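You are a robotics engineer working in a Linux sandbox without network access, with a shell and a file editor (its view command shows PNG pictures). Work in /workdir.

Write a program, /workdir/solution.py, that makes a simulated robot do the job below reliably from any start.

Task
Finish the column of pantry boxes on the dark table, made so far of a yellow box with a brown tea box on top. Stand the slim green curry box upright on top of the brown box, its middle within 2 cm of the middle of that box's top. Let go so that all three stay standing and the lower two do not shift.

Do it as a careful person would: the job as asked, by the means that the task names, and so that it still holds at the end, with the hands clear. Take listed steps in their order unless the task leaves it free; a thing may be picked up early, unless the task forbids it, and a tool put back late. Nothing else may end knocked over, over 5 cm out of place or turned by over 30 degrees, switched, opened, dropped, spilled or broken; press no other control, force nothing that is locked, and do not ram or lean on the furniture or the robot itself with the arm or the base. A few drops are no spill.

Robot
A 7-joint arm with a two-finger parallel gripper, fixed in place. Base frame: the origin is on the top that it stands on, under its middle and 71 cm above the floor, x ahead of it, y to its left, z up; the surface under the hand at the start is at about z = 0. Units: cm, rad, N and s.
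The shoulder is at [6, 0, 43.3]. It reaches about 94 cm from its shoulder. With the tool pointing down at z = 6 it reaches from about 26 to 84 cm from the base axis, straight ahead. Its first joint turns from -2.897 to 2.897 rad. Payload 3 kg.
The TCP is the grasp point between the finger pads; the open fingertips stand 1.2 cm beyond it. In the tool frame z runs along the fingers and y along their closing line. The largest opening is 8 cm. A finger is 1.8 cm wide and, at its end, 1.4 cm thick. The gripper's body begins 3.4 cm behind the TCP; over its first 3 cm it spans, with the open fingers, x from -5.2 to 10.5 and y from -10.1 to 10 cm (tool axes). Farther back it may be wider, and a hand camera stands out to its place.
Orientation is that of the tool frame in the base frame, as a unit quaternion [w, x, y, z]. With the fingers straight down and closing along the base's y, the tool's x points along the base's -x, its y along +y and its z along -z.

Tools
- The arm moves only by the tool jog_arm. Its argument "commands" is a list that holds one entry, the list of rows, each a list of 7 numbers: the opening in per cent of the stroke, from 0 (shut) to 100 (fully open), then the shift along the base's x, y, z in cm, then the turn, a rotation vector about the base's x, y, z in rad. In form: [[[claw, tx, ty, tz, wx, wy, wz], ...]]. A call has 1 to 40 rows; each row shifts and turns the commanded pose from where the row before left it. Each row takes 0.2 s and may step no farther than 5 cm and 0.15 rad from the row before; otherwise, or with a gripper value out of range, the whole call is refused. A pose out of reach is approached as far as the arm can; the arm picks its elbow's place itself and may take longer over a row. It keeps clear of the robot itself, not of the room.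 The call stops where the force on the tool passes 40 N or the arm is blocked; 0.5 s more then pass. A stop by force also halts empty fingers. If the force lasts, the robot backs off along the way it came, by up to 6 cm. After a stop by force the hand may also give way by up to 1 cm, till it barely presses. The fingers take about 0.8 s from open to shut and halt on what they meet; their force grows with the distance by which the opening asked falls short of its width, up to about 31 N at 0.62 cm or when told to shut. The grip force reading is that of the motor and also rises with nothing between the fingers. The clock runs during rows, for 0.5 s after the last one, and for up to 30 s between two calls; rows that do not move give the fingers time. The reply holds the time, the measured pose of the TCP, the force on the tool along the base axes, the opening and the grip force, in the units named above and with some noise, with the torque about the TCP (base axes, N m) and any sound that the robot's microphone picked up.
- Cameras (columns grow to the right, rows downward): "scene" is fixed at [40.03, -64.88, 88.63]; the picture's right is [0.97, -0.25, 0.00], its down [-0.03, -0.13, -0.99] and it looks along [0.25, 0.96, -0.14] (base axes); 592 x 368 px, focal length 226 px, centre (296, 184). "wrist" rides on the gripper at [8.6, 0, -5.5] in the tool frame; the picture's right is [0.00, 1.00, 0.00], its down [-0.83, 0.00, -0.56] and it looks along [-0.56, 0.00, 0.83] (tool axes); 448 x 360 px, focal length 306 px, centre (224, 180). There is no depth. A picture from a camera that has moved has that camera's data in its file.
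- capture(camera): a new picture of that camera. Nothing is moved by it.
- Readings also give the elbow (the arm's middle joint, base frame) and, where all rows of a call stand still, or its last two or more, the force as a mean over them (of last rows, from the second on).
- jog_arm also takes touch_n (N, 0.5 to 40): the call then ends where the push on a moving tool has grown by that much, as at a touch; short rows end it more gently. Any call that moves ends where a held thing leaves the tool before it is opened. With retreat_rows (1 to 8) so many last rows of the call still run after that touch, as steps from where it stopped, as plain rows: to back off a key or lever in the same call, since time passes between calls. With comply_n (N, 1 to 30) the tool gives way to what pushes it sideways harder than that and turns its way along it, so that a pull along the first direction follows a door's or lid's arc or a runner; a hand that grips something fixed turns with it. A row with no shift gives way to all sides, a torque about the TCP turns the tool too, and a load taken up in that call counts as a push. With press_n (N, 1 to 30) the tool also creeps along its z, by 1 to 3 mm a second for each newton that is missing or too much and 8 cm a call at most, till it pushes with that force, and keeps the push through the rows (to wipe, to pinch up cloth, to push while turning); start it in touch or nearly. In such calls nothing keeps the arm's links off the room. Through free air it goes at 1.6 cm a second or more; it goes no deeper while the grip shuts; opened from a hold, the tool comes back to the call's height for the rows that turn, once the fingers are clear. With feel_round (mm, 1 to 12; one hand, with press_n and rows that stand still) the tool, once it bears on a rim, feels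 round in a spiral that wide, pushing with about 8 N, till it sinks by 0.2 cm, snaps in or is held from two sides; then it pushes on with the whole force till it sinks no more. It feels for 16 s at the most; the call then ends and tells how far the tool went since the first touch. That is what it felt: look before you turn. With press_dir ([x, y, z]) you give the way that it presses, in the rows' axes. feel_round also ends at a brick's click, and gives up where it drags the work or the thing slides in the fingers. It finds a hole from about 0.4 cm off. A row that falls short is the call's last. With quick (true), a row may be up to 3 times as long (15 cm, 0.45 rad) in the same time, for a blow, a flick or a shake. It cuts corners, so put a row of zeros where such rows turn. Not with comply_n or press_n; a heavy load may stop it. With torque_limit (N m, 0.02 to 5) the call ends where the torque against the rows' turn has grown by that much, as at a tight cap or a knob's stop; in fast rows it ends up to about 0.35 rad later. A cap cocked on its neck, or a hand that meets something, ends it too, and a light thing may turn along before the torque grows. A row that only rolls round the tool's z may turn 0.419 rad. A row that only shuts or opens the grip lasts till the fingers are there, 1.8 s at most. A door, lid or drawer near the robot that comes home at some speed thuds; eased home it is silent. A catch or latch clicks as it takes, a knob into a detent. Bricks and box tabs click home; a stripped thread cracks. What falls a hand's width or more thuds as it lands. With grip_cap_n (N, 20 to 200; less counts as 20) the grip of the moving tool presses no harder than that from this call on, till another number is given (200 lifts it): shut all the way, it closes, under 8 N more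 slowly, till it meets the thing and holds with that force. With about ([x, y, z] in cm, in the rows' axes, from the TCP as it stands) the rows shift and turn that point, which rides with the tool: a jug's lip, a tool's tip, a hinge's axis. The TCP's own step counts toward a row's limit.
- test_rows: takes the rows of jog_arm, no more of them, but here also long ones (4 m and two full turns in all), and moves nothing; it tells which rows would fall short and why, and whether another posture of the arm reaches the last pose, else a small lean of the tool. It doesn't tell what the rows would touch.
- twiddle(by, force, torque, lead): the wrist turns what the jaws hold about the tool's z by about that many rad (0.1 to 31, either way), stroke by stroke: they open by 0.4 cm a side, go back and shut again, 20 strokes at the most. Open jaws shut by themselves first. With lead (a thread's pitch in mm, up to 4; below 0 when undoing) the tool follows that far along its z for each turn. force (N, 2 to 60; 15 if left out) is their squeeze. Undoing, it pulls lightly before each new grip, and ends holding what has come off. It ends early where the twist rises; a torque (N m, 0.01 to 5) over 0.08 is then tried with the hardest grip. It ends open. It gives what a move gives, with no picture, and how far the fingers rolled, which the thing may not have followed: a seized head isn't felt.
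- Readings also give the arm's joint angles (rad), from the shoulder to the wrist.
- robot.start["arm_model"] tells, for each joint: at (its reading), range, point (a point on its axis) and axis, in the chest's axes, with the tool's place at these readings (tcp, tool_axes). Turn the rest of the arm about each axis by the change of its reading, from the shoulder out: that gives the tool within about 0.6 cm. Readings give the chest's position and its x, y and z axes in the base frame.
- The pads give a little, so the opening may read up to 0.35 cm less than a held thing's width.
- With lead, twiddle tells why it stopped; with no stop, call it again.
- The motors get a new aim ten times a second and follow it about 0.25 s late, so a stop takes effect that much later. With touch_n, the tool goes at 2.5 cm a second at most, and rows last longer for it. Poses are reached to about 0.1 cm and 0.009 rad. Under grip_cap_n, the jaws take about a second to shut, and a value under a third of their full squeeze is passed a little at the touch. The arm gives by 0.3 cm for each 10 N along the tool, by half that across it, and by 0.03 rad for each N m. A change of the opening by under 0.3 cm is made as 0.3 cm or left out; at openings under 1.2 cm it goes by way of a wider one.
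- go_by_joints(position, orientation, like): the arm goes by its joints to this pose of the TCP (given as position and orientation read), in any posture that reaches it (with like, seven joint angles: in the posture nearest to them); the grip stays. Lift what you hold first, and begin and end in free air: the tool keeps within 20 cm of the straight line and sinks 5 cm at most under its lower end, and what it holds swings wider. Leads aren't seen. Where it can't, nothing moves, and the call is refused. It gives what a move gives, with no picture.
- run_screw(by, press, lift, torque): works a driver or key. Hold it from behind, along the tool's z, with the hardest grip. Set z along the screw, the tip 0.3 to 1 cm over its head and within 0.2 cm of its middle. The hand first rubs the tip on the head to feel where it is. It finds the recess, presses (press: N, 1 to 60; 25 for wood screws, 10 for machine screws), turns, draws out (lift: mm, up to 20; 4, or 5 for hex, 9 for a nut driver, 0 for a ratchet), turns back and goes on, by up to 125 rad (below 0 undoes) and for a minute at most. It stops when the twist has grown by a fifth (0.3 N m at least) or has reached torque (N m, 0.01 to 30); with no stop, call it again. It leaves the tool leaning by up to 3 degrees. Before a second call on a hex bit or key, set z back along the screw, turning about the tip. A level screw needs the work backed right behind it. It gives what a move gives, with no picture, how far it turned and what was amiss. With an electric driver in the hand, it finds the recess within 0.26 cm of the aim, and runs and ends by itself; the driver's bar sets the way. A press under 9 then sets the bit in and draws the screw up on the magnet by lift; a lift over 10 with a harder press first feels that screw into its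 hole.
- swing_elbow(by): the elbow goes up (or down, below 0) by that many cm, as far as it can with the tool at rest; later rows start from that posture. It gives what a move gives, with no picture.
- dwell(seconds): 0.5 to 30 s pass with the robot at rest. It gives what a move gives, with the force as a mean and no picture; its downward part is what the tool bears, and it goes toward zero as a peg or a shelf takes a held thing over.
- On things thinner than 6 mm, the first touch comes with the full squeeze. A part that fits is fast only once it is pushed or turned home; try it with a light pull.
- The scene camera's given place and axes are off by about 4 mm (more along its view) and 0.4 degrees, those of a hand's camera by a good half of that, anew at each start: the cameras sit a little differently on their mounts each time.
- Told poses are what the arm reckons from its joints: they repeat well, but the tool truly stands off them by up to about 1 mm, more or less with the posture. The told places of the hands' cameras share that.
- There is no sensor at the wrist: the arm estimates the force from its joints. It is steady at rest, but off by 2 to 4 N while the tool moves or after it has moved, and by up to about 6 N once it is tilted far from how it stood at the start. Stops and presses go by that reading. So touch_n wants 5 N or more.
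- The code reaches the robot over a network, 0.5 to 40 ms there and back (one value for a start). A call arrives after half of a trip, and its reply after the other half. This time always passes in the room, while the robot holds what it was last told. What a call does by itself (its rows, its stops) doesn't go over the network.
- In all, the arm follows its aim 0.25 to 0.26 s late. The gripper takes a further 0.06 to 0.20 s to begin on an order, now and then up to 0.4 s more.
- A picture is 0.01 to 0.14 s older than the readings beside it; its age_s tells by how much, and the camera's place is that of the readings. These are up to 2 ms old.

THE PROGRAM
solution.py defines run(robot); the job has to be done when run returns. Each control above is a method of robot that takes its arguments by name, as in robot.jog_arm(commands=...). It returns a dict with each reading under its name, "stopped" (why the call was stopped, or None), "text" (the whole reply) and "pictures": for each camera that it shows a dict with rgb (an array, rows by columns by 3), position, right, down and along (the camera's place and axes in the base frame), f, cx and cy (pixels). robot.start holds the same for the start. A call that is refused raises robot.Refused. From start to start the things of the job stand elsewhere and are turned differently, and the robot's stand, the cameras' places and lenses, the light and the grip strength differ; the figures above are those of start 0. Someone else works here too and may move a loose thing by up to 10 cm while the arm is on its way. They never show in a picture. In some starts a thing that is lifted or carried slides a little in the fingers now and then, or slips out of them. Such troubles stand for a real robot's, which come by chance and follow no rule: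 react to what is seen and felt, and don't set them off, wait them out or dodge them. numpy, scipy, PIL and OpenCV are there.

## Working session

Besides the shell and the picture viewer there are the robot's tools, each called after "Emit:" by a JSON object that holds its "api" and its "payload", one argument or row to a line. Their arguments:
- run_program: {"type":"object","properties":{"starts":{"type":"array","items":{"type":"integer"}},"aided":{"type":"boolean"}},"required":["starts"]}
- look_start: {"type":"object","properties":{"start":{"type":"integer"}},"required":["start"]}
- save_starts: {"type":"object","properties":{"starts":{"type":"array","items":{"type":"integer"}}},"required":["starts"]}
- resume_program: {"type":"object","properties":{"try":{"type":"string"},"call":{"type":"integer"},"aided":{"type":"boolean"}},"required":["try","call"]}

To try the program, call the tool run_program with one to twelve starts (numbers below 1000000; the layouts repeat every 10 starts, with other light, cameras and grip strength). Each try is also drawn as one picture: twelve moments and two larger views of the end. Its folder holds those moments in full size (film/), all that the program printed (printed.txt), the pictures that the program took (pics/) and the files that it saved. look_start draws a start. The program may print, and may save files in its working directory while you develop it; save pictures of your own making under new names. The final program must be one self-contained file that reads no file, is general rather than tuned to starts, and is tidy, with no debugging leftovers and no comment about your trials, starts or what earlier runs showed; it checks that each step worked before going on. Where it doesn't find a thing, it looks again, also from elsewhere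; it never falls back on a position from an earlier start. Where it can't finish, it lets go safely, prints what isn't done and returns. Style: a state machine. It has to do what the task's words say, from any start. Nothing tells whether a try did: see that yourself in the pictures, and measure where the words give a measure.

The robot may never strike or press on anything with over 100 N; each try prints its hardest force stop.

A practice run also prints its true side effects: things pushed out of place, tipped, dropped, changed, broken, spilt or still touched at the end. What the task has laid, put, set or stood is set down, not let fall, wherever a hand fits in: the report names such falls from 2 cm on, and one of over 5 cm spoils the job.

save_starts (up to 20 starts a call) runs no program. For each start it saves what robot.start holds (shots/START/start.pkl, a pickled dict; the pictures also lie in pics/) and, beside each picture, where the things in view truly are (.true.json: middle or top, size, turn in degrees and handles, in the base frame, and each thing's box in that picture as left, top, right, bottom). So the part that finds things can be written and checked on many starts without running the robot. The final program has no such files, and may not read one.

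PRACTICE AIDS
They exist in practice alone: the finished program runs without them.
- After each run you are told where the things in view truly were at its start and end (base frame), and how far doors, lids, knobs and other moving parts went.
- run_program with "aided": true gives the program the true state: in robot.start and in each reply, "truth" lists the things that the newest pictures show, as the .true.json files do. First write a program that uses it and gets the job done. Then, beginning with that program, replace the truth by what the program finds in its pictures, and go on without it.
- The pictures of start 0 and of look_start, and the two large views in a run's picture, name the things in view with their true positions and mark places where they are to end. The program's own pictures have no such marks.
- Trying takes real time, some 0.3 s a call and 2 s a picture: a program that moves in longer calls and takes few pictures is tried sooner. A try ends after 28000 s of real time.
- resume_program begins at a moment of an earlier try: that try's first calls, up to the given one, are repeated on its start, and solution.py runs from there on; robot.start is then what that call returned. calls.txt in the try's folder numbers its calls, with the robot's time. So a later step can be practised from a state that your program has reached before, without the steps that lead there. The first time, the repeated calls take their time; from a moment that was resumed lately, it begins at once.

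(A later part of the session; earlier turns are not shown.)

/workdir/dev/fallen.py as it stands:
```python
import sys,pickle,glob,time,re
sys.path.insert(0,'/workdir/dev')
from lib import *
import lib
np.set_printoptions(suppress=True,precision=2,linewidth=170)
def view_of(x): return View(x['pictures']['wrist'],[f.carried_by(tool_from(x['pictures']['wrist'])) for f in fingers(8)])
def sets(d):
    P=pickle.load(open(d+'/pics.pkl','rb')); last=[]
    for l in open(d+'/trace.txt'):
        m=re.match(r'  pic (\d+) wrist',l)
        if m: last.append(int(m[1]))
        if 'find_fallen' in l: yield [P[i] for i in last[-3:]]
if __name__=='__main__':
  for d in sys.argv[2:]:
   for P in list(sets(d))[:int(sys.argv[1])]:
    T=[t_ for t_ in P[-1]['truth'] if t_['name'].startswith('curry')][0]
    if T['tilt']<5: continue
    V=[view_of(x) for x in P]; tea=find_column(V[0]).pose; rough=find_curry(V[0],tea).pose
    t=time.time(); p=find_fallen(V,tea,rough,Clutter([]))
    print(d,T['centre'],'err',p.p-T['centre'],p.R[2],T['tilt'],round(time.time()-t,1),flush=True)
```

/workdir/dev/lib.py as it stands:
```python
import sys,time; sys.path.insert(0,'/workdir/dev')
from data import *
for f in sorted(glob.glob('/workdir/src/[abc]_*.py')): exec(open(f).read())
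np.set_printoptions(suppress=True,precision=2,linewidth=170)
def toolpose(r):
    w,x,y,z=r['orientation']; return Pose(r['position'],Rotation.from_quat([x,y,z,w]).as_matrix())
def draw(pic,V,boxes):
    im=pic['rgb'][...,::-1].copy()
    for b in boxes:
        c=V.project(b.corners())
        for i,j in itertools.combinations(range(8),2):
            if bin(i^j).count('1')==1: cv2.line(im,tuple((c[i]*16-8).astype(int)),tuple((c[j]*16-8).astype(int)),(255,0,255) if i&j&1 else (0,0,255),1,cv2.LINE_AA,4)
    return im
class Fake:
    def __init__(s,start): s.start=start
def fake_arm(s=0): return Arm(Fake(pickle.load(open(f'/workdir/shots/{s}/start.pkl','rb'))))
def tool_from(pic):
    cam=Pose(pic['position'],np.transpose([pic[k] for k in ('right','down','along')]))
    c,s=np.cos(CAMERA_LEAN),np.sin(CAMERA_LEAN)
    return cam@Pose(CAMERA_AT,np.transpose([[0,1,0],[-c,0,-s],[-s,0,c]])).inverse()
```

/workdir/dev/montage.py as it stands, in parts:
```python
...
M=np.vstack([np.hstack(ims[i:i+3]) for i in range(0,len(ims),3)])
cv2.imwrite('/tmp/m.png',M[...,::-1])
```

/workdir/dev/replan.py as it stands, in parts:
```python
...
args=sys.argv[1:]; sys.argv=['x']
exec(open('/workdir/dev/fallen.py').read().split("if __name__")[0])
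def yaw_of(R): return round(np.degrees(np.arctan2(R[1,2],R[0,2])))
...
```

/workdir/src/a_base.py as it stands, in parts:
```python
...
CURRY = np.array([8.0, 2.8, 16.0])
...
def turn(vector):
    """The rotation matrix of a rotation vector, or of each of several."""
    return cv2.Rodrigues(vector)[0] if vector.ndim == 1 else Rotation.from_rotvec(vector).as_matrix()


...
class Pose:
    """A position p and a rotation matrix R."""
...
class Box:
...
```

```bash
cd /workdir && cat > dev/t2.sh <<'EOF'
grep -v "^  pic.*scene\|find_column\|^    jog\|find_curry" runs/$1/trace.txt | sed 's/stopped in row.*as much as was asked.*/touch/; s/ j=\[.*//; s/wrist //' | sed -n '/DROP\|^back_off/,$p' | awk '/^  pic/{ if ($0 ~ /\[\]/) {next}; k=$3$4$5$6$7; if (k==last) next; last=k } {print}' | grep -v "^inspect\|^lift\|^release" | tr -s ' ' | cut -c1-${2:-150}
EOF
sh dev/t2.sh 069_start131; echo =====; sh dev/t2.sh 069_start130
```

```text
 DROP at 13 of 22 5.1
back_off t=163.1 tcp=[19.91 56.96 41.19] gap=4.48
survey t=165.6 tcp=[20. 56.99 47.17] gap=7.99
 pic 37 ['[29.5, 68.8, 1.4] yaw158.0 tilt90']
 find_fallen [29.46 68.68 1.4 ] top[0.37 0.93 0. ] front[ 0. 0. -1.]
approach t=179.9 tcp=[35.7 66.11 49.02] gap=7.99
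 PLAN (([ 0. , -1.19, -3.96]), ([ 0. , 0.97, -0.26]), ([-0.9, 4. , 1.2]), 'goal', ([24. , 70. , 1.4]), ([-0.99, -0.15, 0. ]), ([ 0., 0., -1.]), 9.0, (
 follow_curry [29.64 68.78 1.4 ] rot[-89. 17. -17.] c0.95 e0.86 v1.00
 follow_curry [29.57 68.81 1.4 ] rot[-89. 17. -17.] c0.89 e0.56 v0.91
edge_in t=213.7 tcp=[28.63 66.48 7.92] gap=7.99
 STOP [28.98 64.84 4.58] F=[1.2, -1.2, 2.1] touch
 STOP [27.29 65.58 3.85] F=[-1.6, -0.5, 2.9] touch
 pic 42 ['[29.9, 68.8, 1.4] yaw160.0 tilt90']
 follow_curry [30.04 68.72 1.4 ] rot[-89. 16. -16.] c0.76 e0.35 v0.66
take t=242.6 tcp=[29.1 65. 2.55] gap=7.99
 pic 43 ['[30.4, 68.8, 1.4] yaw161.0 tilt90']
 find_held [-4.25 -0.12 0.26] rot[ 80. -80. -62.] c0.87 e0.38 v0.58
 pic 44 ['[30.4, 69.1, 4.2] yaw161.0 tilt90']
 find_held [-4.26 -0.1 0.28] rot[ 80. -80. -62.] c0.86 e0.40 v0.58
turn_over t=246.0 tcp=[29.09 65.29 5.36] gap=7.97
 pic 45 ['[24.1, 69.9, 6.1] yaw-81.0 tilt90']
 find_held [-4.32 -0.07 0.24] rot[ 80. -80. -62.] c0.96 e0.40 v0.59
 pic 46 ['[24.1, 70.0, 2.8] yaw-81.0 tilt90']
 find_held [-4.31 -0.05 0.21] rot[ 80. -80. -62.] c0.96 e0.40 v0.59
 STOP [28.11 70.59 2.56] F=[-0.6, 1.0, -1.0] touch
 pic 47 ['[24.2, 70.0, 1.4] yaw-81.0 tilt90']
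 find_held [-4.31 -0.1 0.22] rot[ 80. -80. -62.] c0.96 e0.38 v0.59
twist_off t=262.6 tcp=[28.14 70.6 2.55] gap=7.99
 pic 48 ['[24.2, 70.0, 1.4] yaw-82.0 tilt90']
 find_held [-4.35 -0.05 0.61] rot[ 80. -80. -62.] c0.96 e0.47 v0.61
 pic 49 ['[24.3, 70.0, 1.4] yaw-82.0 tilt90']
 find_held [-4.31 -0.05 1.02] rot[ 80. -80. -62.] c0.96 e0.49 v0.64
 pic 50 ['[24.3, 70.1, 1.4] yaw-82.0 tilt90']
 find_held [-4.45 -0.08 1.45] rot[ 80. -80. -62.] c0.96 e0.50 v0.66
 pic 51 ['[24.4, 70.0, 1.4] yaw-82.0 tilt90']
 find_held [-4.52 -0.07 1.82] rot[ 80. -80. -62.] c0.97 e0.51 v0.68
 pic 52 ['[24.5, 70.0, 1.4] yaw-82.0 tilt90']
 find_held [-4.39 0.02 2.2 ] rot[ 80. -80. -62.] c0.97 e0.53 v0.71
 find_held [-4.47 0.01 2.66] rot[ 80. -80. -62.] c0.96 e0.55 v0.73
survey t=299.1 tcp=[26.58 70.36 35.95] gap=7.99
 find_fallen [24.53 69.86 1.4 ] top[-0.99 -0.15 -0. ] front[-0. 0. -1.]
approach t=313.7 tcp=[30.99 67.69 48.98] gap=7.99
 PLAN (([-0. , -1.19, 6.24]), ([-0. , 0.97, -0.26]), ([0.9, 4. , 1.2]), 'goal', ([28., 66., 8.]), ([0., 0., 1.]), ([ 1., -0., 0.]), 16.0, ([ 1.48, 0.4
 follow_curry [24.72 69.71 1.4 ] rot[-65. -75. 75.] c0.94 e0.51 v0.70
 follow_curry [24.6 69.86 1.4 ] rot[-65. -75. 75.] c0.76 e0.67 v1.00
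edge_in t=331.3 tcp=[17.27 68.6 7.92] gap=7.99
 STOP [18.51 68.18 4.57] F=[1.0, 0.1, 0.8] touch
 STOP [18.27 69.88 3.85] F=[0.0, 0.8, 2.2] touch
 pic 60 ['[24.6, 69.7, 1.4] yaw-80.0 tilt90']
 follow_curry [24.71 69.6 1.4 ] rot[-64. -76. 76.] c0.74 e0.59 v0.99
take t=357.8 tcp=[18.73 68.12 2.68] gap=7.99
 pic 61 ['[24.8, 69.4, 1.4] yaw-79.0 tilt90']
 find_held [-5.78 -0.06 2.95] rot[80. 80. 61.] c0.86 e0.52 v0.89
 pic 62 ['[24.7, 69.8, 4.3] yaw-79.0 tilt90']
 find_held [-5.82 -0.1 2.95] rot[80. 80. 61.] c0.85 e0.53 v0.89
turn_over t=361.0 tcp=[18.7 68.55 5.52] gap=7.97
 pic 63 ['[27.9, 65.9, 12.3] yaw90.0 tilt0']
 find_held [-6.17 -0.05 3.19] rot[80. 80. 61.] c0.71 e0.55 v0.89
 pic 64 ['[27.8, 66.0, 9.4] yaw90.0 tilt1']
 find_held [-6.21 -0.03 3.23] rot[80. 80. 61.] c0.62 e0.54 v0.89
 STOP [26.5 66.03 14.56] F=[0.5, 2.7, 3.5] touch
 pic 65 ['[27.9, 66.1, 8.0] yaw90.0 tilt0']
 find_held [-6.19 -0.03 3.19] rot[80. 80. 61.] c0.67 e0.54 v0.89
twist_off t=379.8 tcp=[26.52 65.97 14.57] gap=7.99
 pic 66 ['[27.0, 66.0, 8.1] yaw90.0 tilt3']
 find_held [-5.79 -0.01 4.65] rot[91. 91. 52.] c0.74 e0.70 v0.93
 pic 67 ['[26.9, 66.0, 8.0] yaw90.0 tilt0']
 find_held [-6.26 -0.02 4.19] rot[91. 91. 52.] c0.83 e0.59 v0.93
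 pic 68 ['[27.2, 66.0, 8.0] yaw90.0 tilt0']
 find_held [-7.56 -0.02 2.9 ] rot[80. 80. 62.] c0.78 e0.46 v0.80
 pic 69 ['[26.9, 66.0, 8.0] yaw90.0 tilt1']
 find_held [-7.95 -0.01 2.75] rot[80. 80. 62.] c0.81 e0.43 v0.76
 pic 70 ['[27.1, 66.0, 8.0] yaw90.0 tilt0']
 find_held [-7.63 0.03 4.21] rot[88. 88. 54.] c0.87 e0.70 v0.97
 pic 71 ['[26.8, 66.0, 8.0] yaw90.0 tilt0']
 find_held [-8.8 0.06 2.26] rot[78. 78. 63.] c0.92 e0.30 v0.63
 pic 72 ['[27.1, 66.0, 8.0] yaw90.0 tilt0']
 find_held [-8.35 -0.02 4.35] rot[88. 88. 55.] c0.89 e0.71 v1.00
 find_held [-9.49 0. 2.74] rot[78. 78. 63.] c0.92 e0.28 v0.65
=====
 DROP at 2 of 23 5.5
back_off t=30.3 tcp=[11.33 66.49 19.96] gap=4.49
survey t=33.5 tcp=[11.33 66.4 36. ] gap=8.0
 pic 7 ['[13.0, 78.4, 2.0] yaw-168.0 tilt90']
 find_fallen [13.12 78.41 1.4 ] top[-0.19 0.98 -0. ] front[-0. -0. -1.]
approach t=46.3 tcp=[10.22 61.98 48.93] gap=8.0
 PLAN (([ 0. , -1.19, -6.24]), ([0. , 0.97, 0.26]), ([0.9, 4. , 1.2]), 'goal', ([18. , 70. , 1.4]), ([-0.98, -0.19, 0. ]), ([ 0., 0., -1.]), 9.0, ([ 2
 follow_curry [13.46 78.51 1.4 ] rot[-90. -9. 9.] c0.91 e0.52 v0.69
 follow_curry [13.34 79.02 1.4 ] rot[-90. -9. 9.] c0.86 e0.44 v1.00
edge_in t=63.4 tcp=[15.01 71.04 7.96] gap=8.0
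 STOP [15.41 73.1 5.8 ] F=[-1.6, 0.0, 1.9] touch
 STOP [13.7 72.74 3.98] F=[-0.4, 0.5, -0.1] touch
 pic 12 ['[13.4, 78.5, 2.0] yaw-166.0 tilt90']
 follow_curry [13.61 78.41 2.02] rot[-90. -4. 17.] c0.96 e0.72 v1.00
take t=92.9 tcp=[15.22 73.47 3.27] gap=8.01
 pic 13 ['[13.7, 78.8, 1.7] yaw-165.0 tilt90']
 find_held [-4.71 -0.25 2.76] rot[ 58. -58. -76.] c0.92 e0.42 v0.94
 pic 14 ['[13.5, 79.0, 4.2] yaw-165.0 tilt90']
 find_held [-4.7 -0.25 2.71] rot[ 58. -58. -76.] c0.92 e0.40 v0.94
turn_over t=96.2 tcp=[15.02 73.69 5.71] gap=8.0
 pic 15 ['[17.7, 69.8, 5.8] yaw-80.0 tilt91']
 find_held [-4.73 -0.22 2.72] rot[ 58. -58. -76.] c0.86 e0.41 v0.93
 pic 16 ['[17.7, 69.8, 2.5] yaw-80.0 tilt90']
 find_held [-4.74 -0.22 2.72] rot[ 58. -58. -76.] c0.86 e0.42 v0.94
 STOP [23.19 70.8 3.13] F=[-1.0, 0.8, -1.8] touch
 pic 17 ['[17.7, 69.8, 1.6] yaw-80.0 tilt90']
 find_held [-4.71 -0.23 2.72] rot[ 58. -58. -76.] c0.85 e0.41 v0.94
twist_off t=111.2 tcp=[23.27 70.73 3.12] gap=8.01
 pic 18 ['[17.3, 69.6, 1.4] yaw-79.0 tilt90']
 find_held [-5.11 -0.17 3.51] rot[ 58. -58. -76.] c0.89 e0.55 v0.97
 pic 19 ['[16.4, 69.5, 1.4] yaw-79.0 tilt90']
 find_held [-5.83 -0.17 4.19] rot[ 58. -58. -76.] c0.90 e0.56 v0.99
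 pic 20 ['[15.5, 69.3, 1.4] yaw-80.0 tilt90']
 find_held [-6.58 -0.15 4.79] rot[ 58. -58. -76.] c0.90 e0.62 v1.00
 find_held [-6.51 -0.12 5.17] rot[ 58. -58. -76.] c0.91 e0.63 v1.00
survey t=137.3 tcp=[24.7 70.91 35.97] gap=8.0
 find_fallen [15.55 69.25 1.4 ] top[-0.98 -0.17 -0. ] front[ 0. -0. -1.]
approach t=152.9 tcp=[22.5 68.23 48.98] gap=8.0
 PLAN (([-0. , -1.19, 6.24]), ([-0. , 0.97, -0.26]), ([0.9, 4. , 1.2]), 'goal', ([22., 66., 8.]), ([0., 0., 1.]), ([ 1., -0., 0.]), 16.0, ([ 1.62, 0.4
 follow_curry [15.38 68.88 1.4 ] rot[-64. -76. 76.] c0.92 e0.47 v0.65
 follow_curry [15.44 69.08 1.4 ] rot[-64. -77. 77.] c0.81 e0.74 v1.00
edge_in t=173.7 tcp=[ 7.82 67.66 7.83] gap=8.0
 STOP [ 9.44 67.21 4.61] F=[1.1, 0.6, 0.1] touch
 STOP [ 9.16 68.95 3.87] F=[-2.7, -0.4, -1.4] touch
 pic 28 ['[15.6, 68.9, 1.4] yaw-78.0 tilt90']
 follow_curry [15.46 68.7 1.45] rot[-63. -78. 78.] c0.81 e0.68 v1.00
take t=201.4 tcp=[ 9.62 67.2 2.54] gap=8.0
 pic 29 ['[15.8, 68.6, 1.4] yaw-77.0 tilt90']
 find_held [-5.57 -0.2 2.58] rot[80. 80. 62.] c0.83 e0.49 v0.85
 pic 30 ['[15.4, 68.9, 3.3] yaw-77.0 tilt81']
 find_held [-5.51 -0.14 2.44] rot[80. 80. 62.] c0.70 e0.35 v0.85
turn_over t=204.6 tcp=[ 9.44 67.5 5.41] gap=8.0
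back_off t=211.2 tcp=[16.2 63.21 21.03] gap=3.03
survey t=214.7 tcp=[16.21 63.18 36. ] gap=8.0
 pic 32 ['[30.4, 67.5, 1.4] yaw59.0 tilt90']
 find_fallen [30.38 67.46 1.4 ] top[ 0.86 -0.51 0. ] front[ 0. -0. -1.]
approach t=231.5 tcp=[37.04 65.06 48.98] gap=8.0
 PLAN (([ 0. , -1.19, -2.84]), ([0. , 0.97, 0.26]), ([-0.9, -4. , 1.2]), 'goal', ([26. , 70. , 1.4]), ([-1. , 0.02, 0. ]), ([ 0., 0., -1.]), 9.0, ([ 1
 follow_curry [30.79 67.6 1.4 ] rot[-52. 91. -91.] c0.93 e0.82 v1.00
 follow_curry [30.62 67.57 1.4 ] rot[-52. 91. -91.] c0.95 e0.53 v0.72
edge_in t=264.2 tcp=[27.21 69.8 7.75] gap=8.0
 STOP [27.76 68.36 4.6 ] F=[-0.3, -0.7, -2.6] touch
 STOP [28.66 69.84 3.93] F=[-1.2, -2.2, 0.2] touch
 pic 37 ['[30.3, 67.4, 1.4] yaw60.0 tilt90']
 follow_curry [30.52 67.51 1.43] rot[-53. 91. -91.] c0.93 e0.42 v0.70
take t=290.1 tcp=[27.89 68.18 2.73] gap=8.0
 pic 38 ['[30.1, 66.9, 1.4] yaw61.0 tilt90']
 find_held [ 2.41 -0.17 1.81] rot[58. 58. 76.] c0.93 e0.39 v0.58
 pic 39 ['[30.3, 67.3, 4.4] yaw61.0 tilt90']
 find_held [ 2.38 -0.16 1.8 ] rot[58. 58. 76.] c0.93 e0.38 v0.58
turn_over t=293.9 tcp=[28.07 68.59 5.62] gap=8.0
 pic 40 ['[26.6, 70.2, 4.4] yaw-92.0 tilt113']
 find_held [ 5.55 -0.18 -0.13] rot[73. 73. 67.] c52891.11 e0.03 v0.00
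 pic 41 ['[26.2, 70.1, 1.9] yaw-91.0 tilt93']
 find_held [ 5.7 0.33 -0.37] rot[70. 70. 69.] c53747.48 e0.04 v0.00
 STOP [28.77 70.12 3.06] F=[0.3, 0.8, -2.0] touch
 pic 42 ['[26.0, 70.1, 1.4] yaw-91.0 tilt90']
 find_held [ 5.63 0.33 -0.35] rot[71. 71. 68.] c52930.46 e0.04 v0.00
twist_off t=308.6 tcp=[28.8 70.15 3.09] gap=8.0
 pic 43 ['[25.4, 70.1, 1.4] yaw-91.0 tilt90']
 find_held [ 2.98 -0.24 2.76] rot[58. 58. 76.] c0.74 e0.38 v0.57
 pic 44 ['[24.7, 70.2, 1.4] yaw-91.0 tilt90']
 find_held [6.22 0.2 0.34] rot[74. 74. 66.] c47038.71 e0.04 v0.00
 pic 45 ['[23.9, 70.2, 1.4] yaw-91.0 tilt90']
 find_held [ 4.26 -0.2 3.98] rot[58. 58. 76.] c0.75 e0.41 v0.51
 pic 46 ['[24.2, 70.1, 1.4] yaw-91.0 tilt90']
 find_held [ 3.85 -0.23 4.16] rot[58. 58. 76.] c0.78 e0.45 v0.55
 find_held [ 3.78 -0.27 4.57] rot[58. 58. 76.] c0.79 e0.45 v0.57
survey t=338.9 tcp=[30.19 70.16 36.04] gap=8.0
 find_fallen [24.19 70.07 1.4 ] top[-1. 0.01 0. ] front[-0. 0. -1.]
approach t=358.2 tcp=[30.96 68.24 48.96] gap=8.0
 PLAN (([ 0. , -1.28, 7.01]), ([ 0. , 0.71, -0.71]), ([-0.9, 4. , 1.2]), 'goal', ([18., 70., 8.]), ([0., 0., 1.]), ([-1., 0., 0.]), 16.0, ([ 1.71, 0.6
 follow_curry [24.33 70.45 1.4 ] rot[-70. -69. 69.] c0.92 e0.82 v1.00
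 follow_curry [24.37 70.3 1.4 ] rot[-70. -69. 69.] c0.86 e0.52 v0.77
edge_in t=372.6 tcp=[13.41 70.68 6.6 ] gap=8.0
 STOP [17.4 71.23 4.68] F=[-1.5, -1.6, 0.1] touch
 STOP [17.35 69.53 3.97] F=[0.1, 1.3, -0.6] touch
 pic 54 ['[24.3, 70.5, 1.4] yaw-93.0 tilt90']
 follow_curry [24.29 70.67 1.42] rot[-71. -67. 67.] c0.83 e0.48 v0.88
take t=401.0 tcp=[17.67 71.28 2.68] gap=8.0
 pic 55 ['[24.4, 70.7, 1.4] yaw-95.0 tilt90']
 find_held [ 4.14 -0.19 5.55] rot[ 101. -101. -42.] c0.88 e0.58 v0.80
 pic 56 ['[24.4, 71.1, 4.4] yaw-95.0 tilt90']
 find_held [ 4.15 -0.19 5.54] rot[ 101. -101. -42.] c0.88 e0.57 v0.80
turn_over t=404.6 tcp=[17.71 71.69 5.64] gap=8.0
 pic 57 ['[17.8, 69.8, 12.5] yaw-90.0 tilt1']
 find_held [ 4.05 -0.18 5.61] rot[ 101. -101. -42.] c0.82 e0.60 v0.80
 pic 58 ['[17.8, 69.8, 9.3] yaw-90.0 tilt1']
 find_held [ 4.04 -0.19 5.58] rot[ 101. -101. -42.] c0.71 e0.60 v0.80
 STOP [19.09 69.86 14.81] F=[0.5, -1.4, -0.4] touch
 pic 59 ['[17.8, 69.8, 8.0] yaw-90.0 tilt1']
 find_held [ 4.06 -0.19 5.58] rot[ 101. -101. -42.] c0.79 e0.60 v0.80
twist_off t=422.9 tcp=[19.1 69.86 14.81] gap=8.0
 pic 60 ['[18.4, 69.8, 8.1] yaw-90.0 tilt3']
 find_held [ 4.6 -0.22 5.45] rot[ 98. -99. -45.] c0.82 e0.54 v0.74
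 pic 61 ['[18.5, 69.8, 8.1] yaw-90.0 tilt3']
 find_held [ 5.06 -0.23 5.66] rot[ 98. -99. -45.] c0.88 e0.54 v0.71
 pic 62 ['[19.6, 69.8, 8.3] yaw-91.0 tilt12']
 find_held [ 6.05 -0.22 4.88] rot[ 92. -93. -51.] c0.83 e0.42 v0.55
 pic 63 ['[19.1, 69.8, 8.1] yaw-90.0 tilt16']
 find_held [ 6.77 -0.11 -3. ] rot[ 63. -64. -73.] c50785.05 e0.00 v0.00
 pic 64 ['[11.4, 69.3, 2.4] yaw-90.0 tilt83']
 find_held [ 6.67 0.54 -3.08] rot[ 62. -62. -74.] c72652.61 e0.03 v0.00
 find_held [ 6.09 0.15 -2.13] rot[ 75. -75. -66.] c74587.61 e0.07 v0.00
 find_held [ 6.41 -0.69 -2.88] rot[ 68. -69. -70.] c76188.68 e0.04 v0.00
 find_held [ 6.94 0.56 -2.85] rot[ 57. -58. -76.] c77865.12 e0.03 v0.00
 find_held [ 6.22 0.39 -3.08] rot[ 76. -77. -65.] c79167.16 e0.03 v0.00
```

```bash
cd /workdir && cat > dev/over.py <<'EOF'
import sys
args=sys.argv[1:]; sys.argv=['x']
exec(open('/workdir/dev/fallen.py').read().split("if __name__")[0])
ims=[]
for a in args:
    d,idx=a.split(':'); P=pickle.load(open('runs/'+d+'/pics.pkl','rb')); L=open('runs/'+d+'/trace.txt').read().split('\n')
    for i in map(int,idx.split(',')):
        x=P[i]; V=view_of(x); tool=tool_from(x['pictures']['wrist'])
        k=[j for j,l in enumerate(L) if l.startswith(f'  pic {i} ')][0]; m=re.search(r'find_held \[(.*?)\] rot\[(.*?)\]',L[k+1])
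        boxes=[Box(tool@Pose(np.array(m[1].split(),float),turn(np.radians(np.array(m[2].split(),float)))),CURRY)] if m else []
        im=draw(x['pictures']['wrist'],V,boxes); cv2.putText(im,str(i),(5,20),0,0.7,(0,0,255),2); ims.append(cv2.resize(im,(448,360)))
while len(ims)%3: ims.append(np.zeros_like(ims[0]))
cv2.imwrite('/tmp/m.png',np.vstack([np.hstack(ims[i:i+3]) for i in range(0,len(ims),3)]))
EOF
python dev/over.py 069_start131:65,66,67,68,70,72 069_start130:59,61,62; sh dev/t2.sh 069_start36 | grep -v follow_curry | head -130
```

```text
 DROP at 5 of 22 6.1
 STOP [18.02 61.81 23.29] F=[-1.8, 0.4, 1.0] stopped in row 4: the held thing left the tool; the commanded pose is now the measured one
back_off t=71.6 tcp=[18.05 61.79 23.33] gap=4.51
survey t=74.7 tcp=[18.04 61.8 35.95] gap=8.0
 pic 17 ['[16.6, 69.4, 2.1] yaw-169.0 tilt85']
 find_fallen [16.64 69.5 1.4 ] top[-0.2 0.98 0. ] front[-0. 0. -1.]
approach t=89.0 tcp=[22.96 68.05 48.98] gap=8.0
 PLAN (([ 0. , -1.19, 0.56]), ([0. , 0.97, 0.26]), ([ 0.9, -4. , 1.2]), 'goal', ([22. , 70. , 1.4]), ([-0.98, -0.2 , 0. ]), ([ 0., 0., -1.]), 9.0, ([ 
edge_in t=106.1 tcp=[16.79 68.62 7.94] gap=8.0
 STOP [15.48 70.08 5.03] F=[-1.0, 1.5, 4.5] touch
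 STOP [17.16 70.36 4.56] F=[0.7, 2.4, 3.7] touch
 pic 22 ['[16.2, 69.2, 2.0] yaw-168.0 tilt85']
take t=136.0 tcp=[15.51 70.24 3.57] gap=8.0
 pic 23 ['[15.8, 69.2, 2.0] yaw-169.0 tilt85']
 find_held [ 1.1 -0.03 1.69] rot[ 62. -62. -74.] c0.81 e0.34 v0.68
 pic 24 ['[15.5, 69.3, 4.0] yaw-169.0 tilt86']
 find_held [ 1.13 -0.02 1.71] rot[ 62. -62. -74.] c0.84 e0.34 v0.68
turn_over t=139.1 tcp=[15.19 70.39 5.52] gap=7.98
 pic 25 ['[22.4, 70.0, 6.4] yaw-78.0 tilt90']
 find_held [ 1.1 -0.04 1.74] rot[ 62. -62. -74.] c0.85 e0.36 v0.68
 pic 26 ['[22.4, 70.0, 3.1] yaw-78.0 tilt91']
 find_held [ 1.13 -0.03 1.71] rot[ 62. -62. -74.] c0.84 e0.35 v0.68
 STOP [21.26 69.8 2.93] F=[-1.3, 2.6, -1.5] touch
 pic 27 ['[22.5, 70.0, 1.5] yaw-78.0 tilt90']
 find_held [ 1.13 -0.04 1.71] rot[ 62. -62. -74.] c0.84 e0.34 v0.68
twist_off t=155.6 tcp=[21.24 69.8 2.91] gap=8.0
 pic 28 ['[22.5, 70.1, 1.4] yaw-79.0 tilt90']
 find_held [ 1.24 -0.01 2.14] rot[ 62. -62. -74.] c0.84 e0.42 v0.69
 pic 29 ['[22.5, 70.0, 1.4] yaw-78.0 tilt90']
 find_held [ 1.22 -0.02 2.57] rot[ 62. -62. -74.] c0.87 e0.45 v0.72
 pic 30 ['[22.2, 70.0, 1.4] yaw-79.0 tilt90']
 find_held [ 1.01 -0.01 3.06] rot[ 62. -62. -74.] c0.89 e0.49 v0.79
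 find_held [1.18 0.04 3.46] rot[ 62. -62. -74.] c0.89 e0.51 v0.76
survey t=180.7 tcp=[22.23 70.08 36. ] gap=8.0
 find_fallen [22.08 70.02 1.4 ] top[-0.98 -0.2 0. ] front[-0. -0. -1.]
approach t=196.1 tcp=[28.58 68.11 48.98] gap=8.0
 PLAN (([-0. , -1.19, 6.24]), ([-0. , 0.97, -0.26]), ([0.9, 4. , 1.2]), 'goal', ([26., 66., 8.]), ([0., 0., 1.]), ([ 1., -0., 0.]), 16.0, ([ 1.52, 0.4
edge_in t=211.6 tcp=[14.7 68.53 7.96] gap=8.0
 STOP [15.97 68.1 4.53] F=[1.0, -0.1, 1.3] touch
 STOP [15.61 69.89 3.85] F=[-0.4, 0.6, 2.4] touch
 pic 38 ['[22.3, 69.9, 1.4] yaw-78.0 tilt90']
 pic 39 ['[22.3, 69.5, 1.4] yaw-76.0 tilt90']
take t=252.2 tcp=[16.23 67.69 2.56] gap=8.0
 pic 40 ['[22.5, 69.3, 1.4] yaw-76.0 tilt90']
 find_held [-6.12 0.07 3.22] rot[80. 80. 62.] c0.80 e0.52 v0.90
 pic 41 ['[22.4, 69.6, 4.2] yaw-76.0 tilt90']
 find_held [-6.09 0.05 3.22] rot[80. 80. 62.] c0.84 e0.53 v0.90
turn_over t=255.4 tcp=[16.06 68.02 5.37] gap=7.98
 pic 42 ['[30.8, 66.0, 15.6] yaw90.0 tilt50']
 find_held [-2.18 0.01 7.44] rot[113. 113. 26.] c0.83 e0.66 v0.96
 STOP [24.41 65.99 19.17] F=[-1.8, -1.1, 1.5] stopped in row 25: the held thing left the tool; the commanded pose is now the measured one
back_off t=271.8 tcp=[24.41 65.99 19.17] gap=2.75
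survey t=275.4 tcp=[24.45 66.01 36.01] gap=8.0
 pic 44 ['[18.4, 65.9, 1.4] yaw90.0 tilt90']
 find_fallen [18.28 65.98 1.4 ] top[-1. -0.03 -0. ] front[-0. -0. 1.]
approach t=292.3 tcp=[24.85 64.37 49.01] gap=8.0
 PLAN (([0. , 1.19, 6.24]), ([ 0. , -0.97, -0.26]), ([0.9, 4. , 1.2]), 'goal', ([24., 66., 8.]), ([0., 0., 1.]), ([-1., 0., 0.]), 16.0, ([ 1.58, 0.4 ,
edge_in t=311.3 tcp=[10.88 65.91 7.97] gap=8.0
 STOP [11.71 65.28 4.59] F=[0.0, 1.6, 1.5] touch
 STOP [11.81 66.99 3.88] F=[-1.1, 1.7, 2.0] touch
 pic 49 ['[18.4, 65.8, 1.4] yaw91.0 tilt90']
 pic 50 ['[18.4, 65.5, 1.4] yaw93.0 tilt90']
take t=352.3 tcp=[11.94 64.71 2.41] gap=8.0
 pic 51 ['[18.6, 65.1, 1.4] yaw93.0 tilt90']
 find_held [-6.29 -0.04 3.1 ] rot[-80. 80. -62.] c0.69 e0.39 v0.87
 pic 52 ['[18.3, 65.4, 2.9] yaw93.0 tilt81']
 find_held [-5.87 -0.08 4.21] rot[-86. 86. -56.] c0.67 e0.70 v0.96
turn_over t=355.5 tcp=[11.71 65.09 5.1 ] gap=7.98
 pic 53 ['[23.7, 65.8, 12.9] yaw-90.0 tilt0']
 find_held [ 5.84 -1.26 5.59] rot[ 118. -118. -19.] c0.44 e0.16 v0.77
 STOP [21.42 65.4 19.63] F=[-0.8, 1.1, 1.2] stopped in row 11: the held thing left the tool; the commanded pose is now the measured one
back_off t=377.8 tcp=[21.42 65.4 19.63] gap=3.46
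survey t=381.3 tcp=[21.47 65.38 36.02] gap=8.0
 pic 55 ['[21.3, 64.2, 1.4] yaw-83.0 tilt90']
 find_fallen [21.17 64.27 1.4 ] top[0.99 0.13 0. ] front[-0. -0. 1.]
approach t=398.4 tcp=[27.74 62.33 48.99] gap=8.0
 PLAN (([ 0. , 1.19, -2.84]), ([ 0. , -0.97, 0.26]), ([ 0.9, -4. , 1.2]), 'goal', ([22. , 66. , 1.4]), ([-0.99, -0.13, 0. ]), ([0., 0., 1.]), 24.0, ([
edge_in t=430.6 tcp=[17.2 63.59 7.93] gap=8.0
 STOP [18.23 64.87 4.55] F=[0.4, 0.1, 2.8] touch
 STOP [18.45 63.16 3.87] F=[0.0, 0.7, 2.7] touch
 pic 60 ['[21.4, 64.7, 1.4] yaw-84.0 tilt90']
take t=461.4 tcp=[18.55 65.05 2.32] gap=8.0
 pic 61 ['[21.5, 65.2, 1.4] yaw-87.0 tilt90']
 find_held [-2.83 0.03 2.1 ] rot[-58. -58. 76.] c0.74 e0.56 v0.91
 pic 62 ['[21.3, 65.5, 4.2] yaw-87.0 tilt90']
 find_held [-2.82 0.05 2.07] rot[-58. -58. 76.] c0.70 e0.56 v0.91
turn_over t=465.4 tcp=[18.33 65.31 5.01] gap=7.98
 pic 63 ['[22.5, 66.1, 6.4] yaw97.0 tilt90']
 find_held [-2.82 0.02 2.04] rot[-58. -58. 76.] c0.87 e0.56 v0.94
 pic 64 ['[22.5, 66.1, 3.0] yaw97.0 tilt90']
 find_held [-2.85 -0.02 2.05] rot[-58. -58. 76.] c0.88 e0.56 v0.93
 STOP [25.23 66.46 2.25] F=[-0.9, 2.3, -0.4] touch
 pic 65 ['[22.5, 66.1, 1.4] yaw97.0 tilt90']
 find_held [-2.84 -0.01 2.05] rot[-58. -58. 76.] c0.88 e0.52 v0.93
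twist_off t=487.7 tcp=[25.25 66.46 2.24] gap=8.0
 pic 66 ['[22.2, 66.0, 1.4] yaw98.0 tilt90']
 find_held [-3.03 -0.01 2.47] rot[-58. -58. 76.] c0.84 e0.55 v0.95
 pic 67 ['[21.7, 66.0, 1.4] yaw97.0 tilt90']
 find_held [-3.34 0.02 3.08] rot[-58. -58. 76.] c0.82 e0.57 v0.98
 pic 68 ['[21.4, 65.8, 1.4] yaw97.0 tilt90']
 find_held [-3.63 -0.03 3.45] rot[-58. -58. 76.] c0.80 e0.61 v0.99
 pic 69 ['[21.0, 65.8, 1.4] yaw97.0 tilt90']
 find_held [-3.9 -0.01 4.02] rot[-58. -58. 76.] c0.79 e0.61 v1.00
 pic 70 ['[20.4, 65.8, 1.4] yaw97.0 tilt90']
 find_held [-4.3 -0.08 4.5 ] rot[-58. -58. 76.] c0.80 e0.62 v1.00
 pic 71 ['[20.5, 65.8, 1.4] yaw97.0 tilt90']
 find_held [-4.08 -0.03 4.85] rot[-58. -58. 76.] c0.79 e0.63 v1.00
```

View /tmp/m.png

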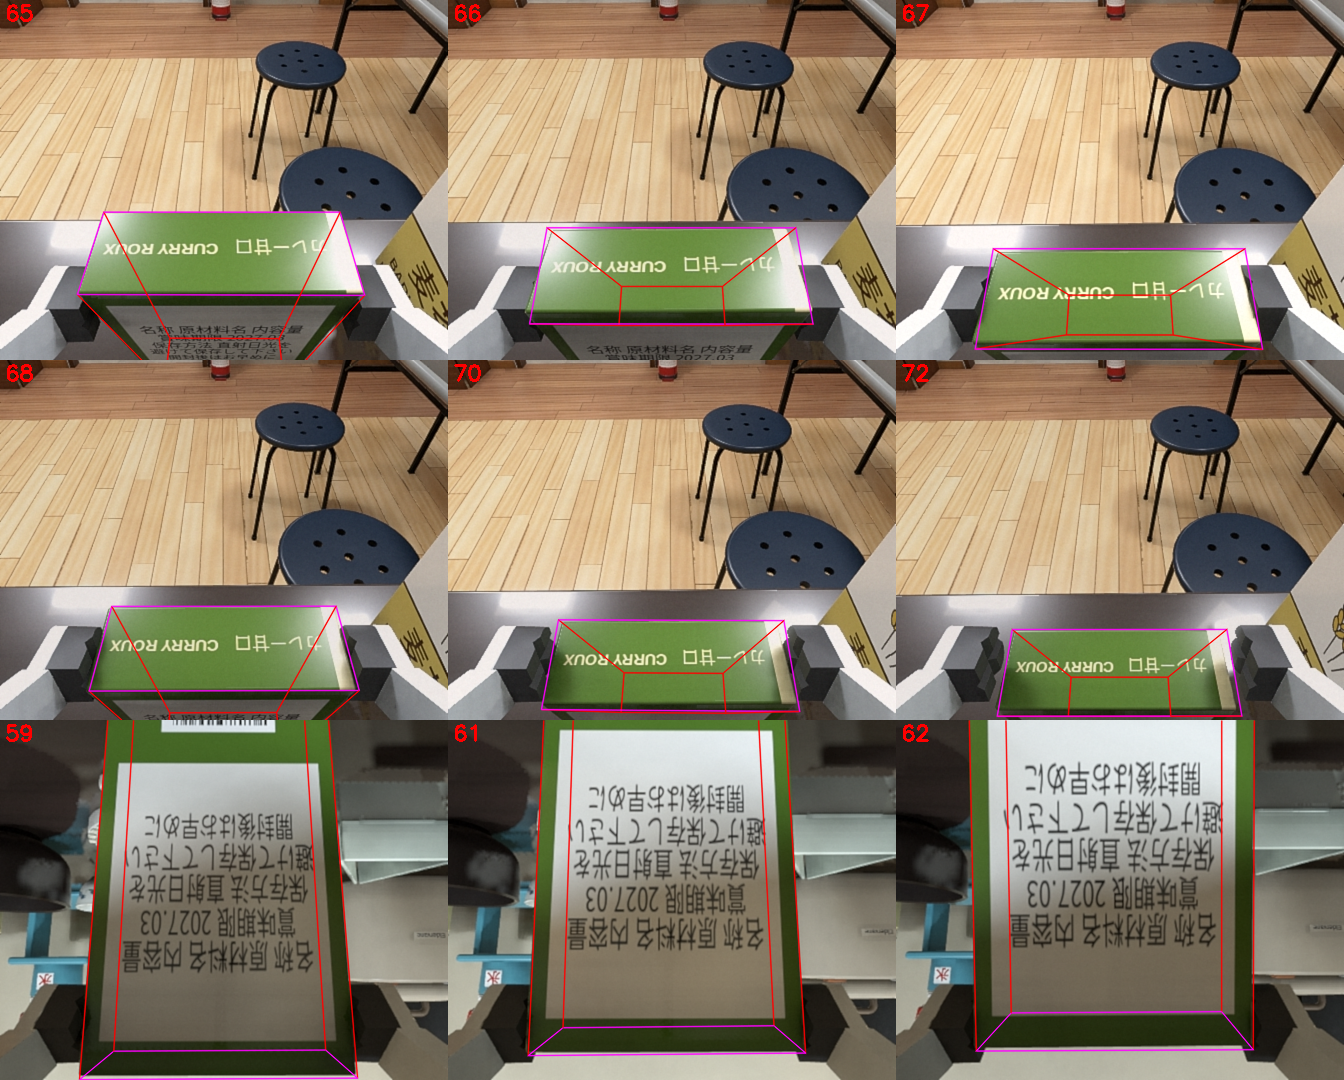

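```bash
cd /workdir && python dev/over.py 069_start36:41,42,51,52,53 069_start130:30,39,40,43; sh dev/t2.sh 069_start124 | grep -v "follow_curry\|find_held" | head -60;  sh dev/t2.sh 069_start132 | grep -v "follow_curry" | head -60
```

```text
 DROP at 4 of 22 3.0
back_off t=28.1 tcp=[18.94 65.17 23.7 ] gap=4.5
survey t=31.1 tcp=[19.04 65.24 36. ] gap=7.99
 pic 7 ['[31.0, 59.0, 4.0] yaw80.0 tilt90']
 find_fallen [31.02 59.05 4. ] top[ 0.98 -0.18 0. ] front[ 0.18 0.98 -0. ]
approach t=46.4 tcp=[36.85 55.49 49.01] gap=7.99
 PLAN (([-1.2, 0. , -6.8]), ([ 0.71, -0. , 0.71]), None, 'goal', ([22., 64., 4.]), ([0.94, 0.34, 0. ]), ([-0.34, 0.94, 0. ]), 9.0, ([ 1.58, 0.39, -0.0
take t=72.3 tcp=[24.38 59.99 5.26] gap=5.47
 pic 12 ['[31.0, 58.9, 4.0] yaw-101.0 tilt90']
 pic 13 ['[30.3, 59.4, 4.0] yaw79.0 tilt90']
turn_over t=76.0 tcp=[24.45 60.44 8.31] gap=2.77
 pic 14 ['[22.2, 64.2, 8.4] yaw-177.0 tilt90']
 pic 15 ['[23.3, 64.6, 5.0] yaw-177.0 tilt90']
 STOP [15.77 61.99 8.31] F=[0.8, 0.0, -0.4] touch
 pic 16 ['[21.4, 63.9, 4.0] yaw110.0 tilt90']
survey t=95.3 tcp=[12.1 60.72 36.04] gap=5.47
 pic 18 ['[21.4, 63.9, 4.0] yaw109.0 tilt90']
 find_fallen [21.36 63.96 4. ] top[0.94 0.33 0. ] front[-0.33 0.94 -0. ]
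approach t=112.1 tcp=[27.86 61.43 48.98] gap=5.47
 PLAN (([-2.2, 0. , 6.8]), ([ 0.97, 0. , -0.26]), None, 'goal', ([28., 66., 8.]), ([0., 0., 1.]), ([0., 1., 0.]), 24.0, ([ 1.17, 0.69, 0.03, 1.22, 0.1
take t=131.0 tcp=[27.85 66.04 6.2 ] gap=7.96
 pic 23 ['[21.4, 63.9, 4.0] yaw-71.0 tilt90']
 pic 24 ['[21.3, 64.3, 7.0] yaw-167.0 tilt90']
turn_over t=134.5 tcp=[27.68 66.53 9.27] gap=2.81
back_off t=139.6 tcp=[27.93 62.7 29.45] gap=0.0
survey t=142.6 tcp=[27.9 62.7 36.05] gap=7.99
 pic 26 ['[32.0, 57.1, 4.0] yaw-83.0 tilt90']
 find_fallen [31.98 57.11 4. ] top[ 1. -0.05 -0. ] front[0.05 1. 0. ]
approach t=156.7 tcp=[37.88 53.38 48.96] gap=7.99
 PLAN (([-2.2, 0. , 6.8]), ([ 0.87, 0. , -0.5 ]), None, 'goal', ([22., 64., 8.]), ([0., 0., 1.]), ([0.5 , 0.87, 0. ]), np.float64(35.0), ([ 0.86, 0.64
survey t=175.0 tcp=[41.5 56.65 36.02] gap=5.51
 find_fallen [32.08 56.97 4. ] top[ 1. -0.05 -0. ] front[0.05 1. 0. ]
approach t=190.4 tcp=[37.75 53.45 49.01] gap=5.51
 PLAN (([-2.2, 0. , 6.8]), ([ 0.71, 0. , -0.71]), None, 'goal', ([28., 66., 8.]), ([0., 0., 1.]), ([0.5 , 0.87, 0. ]), np.float64(35.0), ([0.78, 0.84,
take t=210.5 tcp=[38.7 57.07 6.29] gap=7.99
 pic 37 ['[32.0, 57.3, 4.0] yaw87.0 tilt90']
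 pic 38 ['[32.2, 57.8, 7.0] yaw162.0 tilt90']
turn_over t=213.9 tcp=[38.84 57.52 9.32] gap=2.81
 pic 39 ['[28.2, 65.8, 12.7] yaw150.0 tilt0']
 pic 40 ['[27.9, 65.9, 9.4] yaw150.0 tilt0']
 STOP [25.85 67.13 14.71] F=[1.3, -0.4, 0.7] touch
 pic 41 ['[27.9, 66.0, 8.0] yaw150.0 tilt0']
survey t=238.9 tcp=[22.52 69. 36.01] gap=7.96
 pic 43 ['[27.9, 65.9, 8.0] yaw150.0 tilt0']
 find_fallen [27.88 66.03 8. ] top[-0. 0. 1.] front[ 0.51 0.86 -0. ]
 DROP at 11 of 25 2.9
 STOP [26.78 69.12 34.86] F=[2.2, -0.2, -2.4] s far as the arm can: row 16 (row 16: the arm is stretched; short by 0.0 cm and 0.087 rad)
joints allow a turn about the tool's z of: [4.014, -1.745]

back_off t=30.2 tcp=[26.78 69.12 34.88] gap=4.48
 STOP [26.64 68.84 35.78] F=[0.3, -3.5, 0.3] ed as far as the arm can: row 1 (row 1: the arm is stretched; short by 2.1 cm and 0.0 rad)
joints allow a turn about the tool's z of: [4.014, -1.745]

survey t=32.2 tcp=[26.64 68.84 35.78] gap=8.0
 pic 7 ['[11.2, 64.8, 4.5] yaw-174.0 tilt86']
 find_fallen [11.18 64.83 4. ] top[-0.97 -0.25 -0. ] front[-0.25 0.97 -0. ]
approach t=47.4 tcp=[17.32 63.77 49.01] gap=8.0
 PLAN (([2.2, 0. , 6.8]), ([-0.97, -0. , -0.26]), None, 'goal', ([18., 62., 8.]), ([0., 0., 1.]), ([ 0.5 , -0.87, 0. ]), 16.0, ([ 1.69, 0.29, -0.02, 1
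survey t=74.5 tcp=[ 4.19 62.93 36.01] gap=5.49
 find_fallen [11.21 64.88 4. ] top[-0.97 -0.25 0. ] front[-0.25 0.97 -0. ]
approach t=94.1 tcp=[17.44 63.73 49.01] gap=5.49
 PLAN (([ 1.2, 0. , -3.4]), ([-1., 0., 0.]), None, 'goal', ([24., 66., 4.]), ([-0.97, -0.25, 0. ]), ([-0.25, 0.97, 0. ]), 16.0, ([ 1.43, 0.41, 0.01, 1
take t=113.2 tcp=[14.09 65.59 5.2 ] gap=8.0
 find_held [-3.31 -0.03 0.77] rot[ 131. 0. -124.] c0.98 e0.43 v0.63
 pic 19 ['[10.8, 65.2, 7.5] yaw-173.0 tilt87']
 find_held [-3.32 -0.02 0.8 ] rot[ 131. 0. -124.] c0.98 e0.44 v0.63
turn_over t=116.7 tcp=[13.78 65.95 8.24] gap=2.79
 pic 20 ['[24.3, 66.0, 8.5] yaw117.0 tilt90']
 find_held [-3.34 -0.03 0.77] rot[ 131. 0. -124.] c0.98 e0.43 v0.63
 pic 21 ['[24.4, 66.1, 5.2] yaw101.0 tilt90']
 find_held [-3.32 -0.07 0.75] rot[ 131. 0. -124.] c0.98 e0.43 v0.63
 STOP [27.13 66.76 4.93] F=[0.2, -1.7, -1.0] touch
 pic 22 ['[24.3, 66.0, 4.0] yaw107.0 tilt90']
 find_held [-3.3 -0.03 0.77] rot[ 131. 0. -124.] c0.98 e0.42 v0.63
survey t=136.5 tcp=[26.86 66.65 36. ] gap=8.0
 pic 24 ['[24.3, 66.0, 4.0] yaw105.0 tilt90']
 find_fallen [24.23 66.06 4. ] top[-0.97 -0.25 0. ] front[-0.25 0.97 -0. ]
approach t=151.6 tcp=[30.43 63.53 48.99] gap=8.0
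 PLAN (([1.2, 0. , 6.8]), ([-0.5 , 0. , -0.87]), None, 'goal', ([22., 64., 8.]), ([0., 0., 1.]), ([-0.5 , 0.87, 0. ]), 16.0, ([ 1.76, 0.35, -0.09, 1.9
take t=170.8 tcp=[17.65 64.19 5.2 ] gap=8.0
 pic 29 ['[24.3, 66.0, 4.0] yaw-75.0 tilt90']
 find_held [ 2.25 -0.11 6.68] rot[-174. -0. 46.] c0.84 e0.57 v0.83
 pic 30 ['[24.2, 66.4, 7.0] yaw160.0 tilt90']
 find_held [ 2.27 -0.07 6.66] rot[-174. -0. 46.] c0.84 e0.57 v0.83
turn_over t=174.1 tcp=[17.51 64.65 8.22] gap=2.79
 pic 31 ['[22.2, 64.1, 12.4] yaw-150.0 tilt0']
 find_held [ 2.21 -0.06 6.7 ] rot[-174. -0. 46.] c0.86 e0.61 v0.83
 pic 32 ['[22.2, 64.2, 9.2] yaw-150.0 tilt0']
 find_held [ 2.2 -0.08 6.7 ] rot[-174. -0. 46.] c0.89 e0.58 v0.83
 STOP [23.2 64.73 14.94] F=[0.9, -1.2, -0.6] touch
 pic 33 ['[22.2, 64.2, 8.0] yaw-150.0 tilt0']
 find_held [ 2.19 -0.06 6.68] rot[-174. -0. 46.] c0.89 e0.58 v0.83
survey t=194.6 tcp=[25.57 66.17 36.01] gap=8.0
 pic 35 ['[22.3, 64.3, 8.0] yaw-150.0 tilt0']
 find_fallen [22.2 64.4 8. ] top[-0. -0. 1.] front[-0.5 0.86 -0. ]
```

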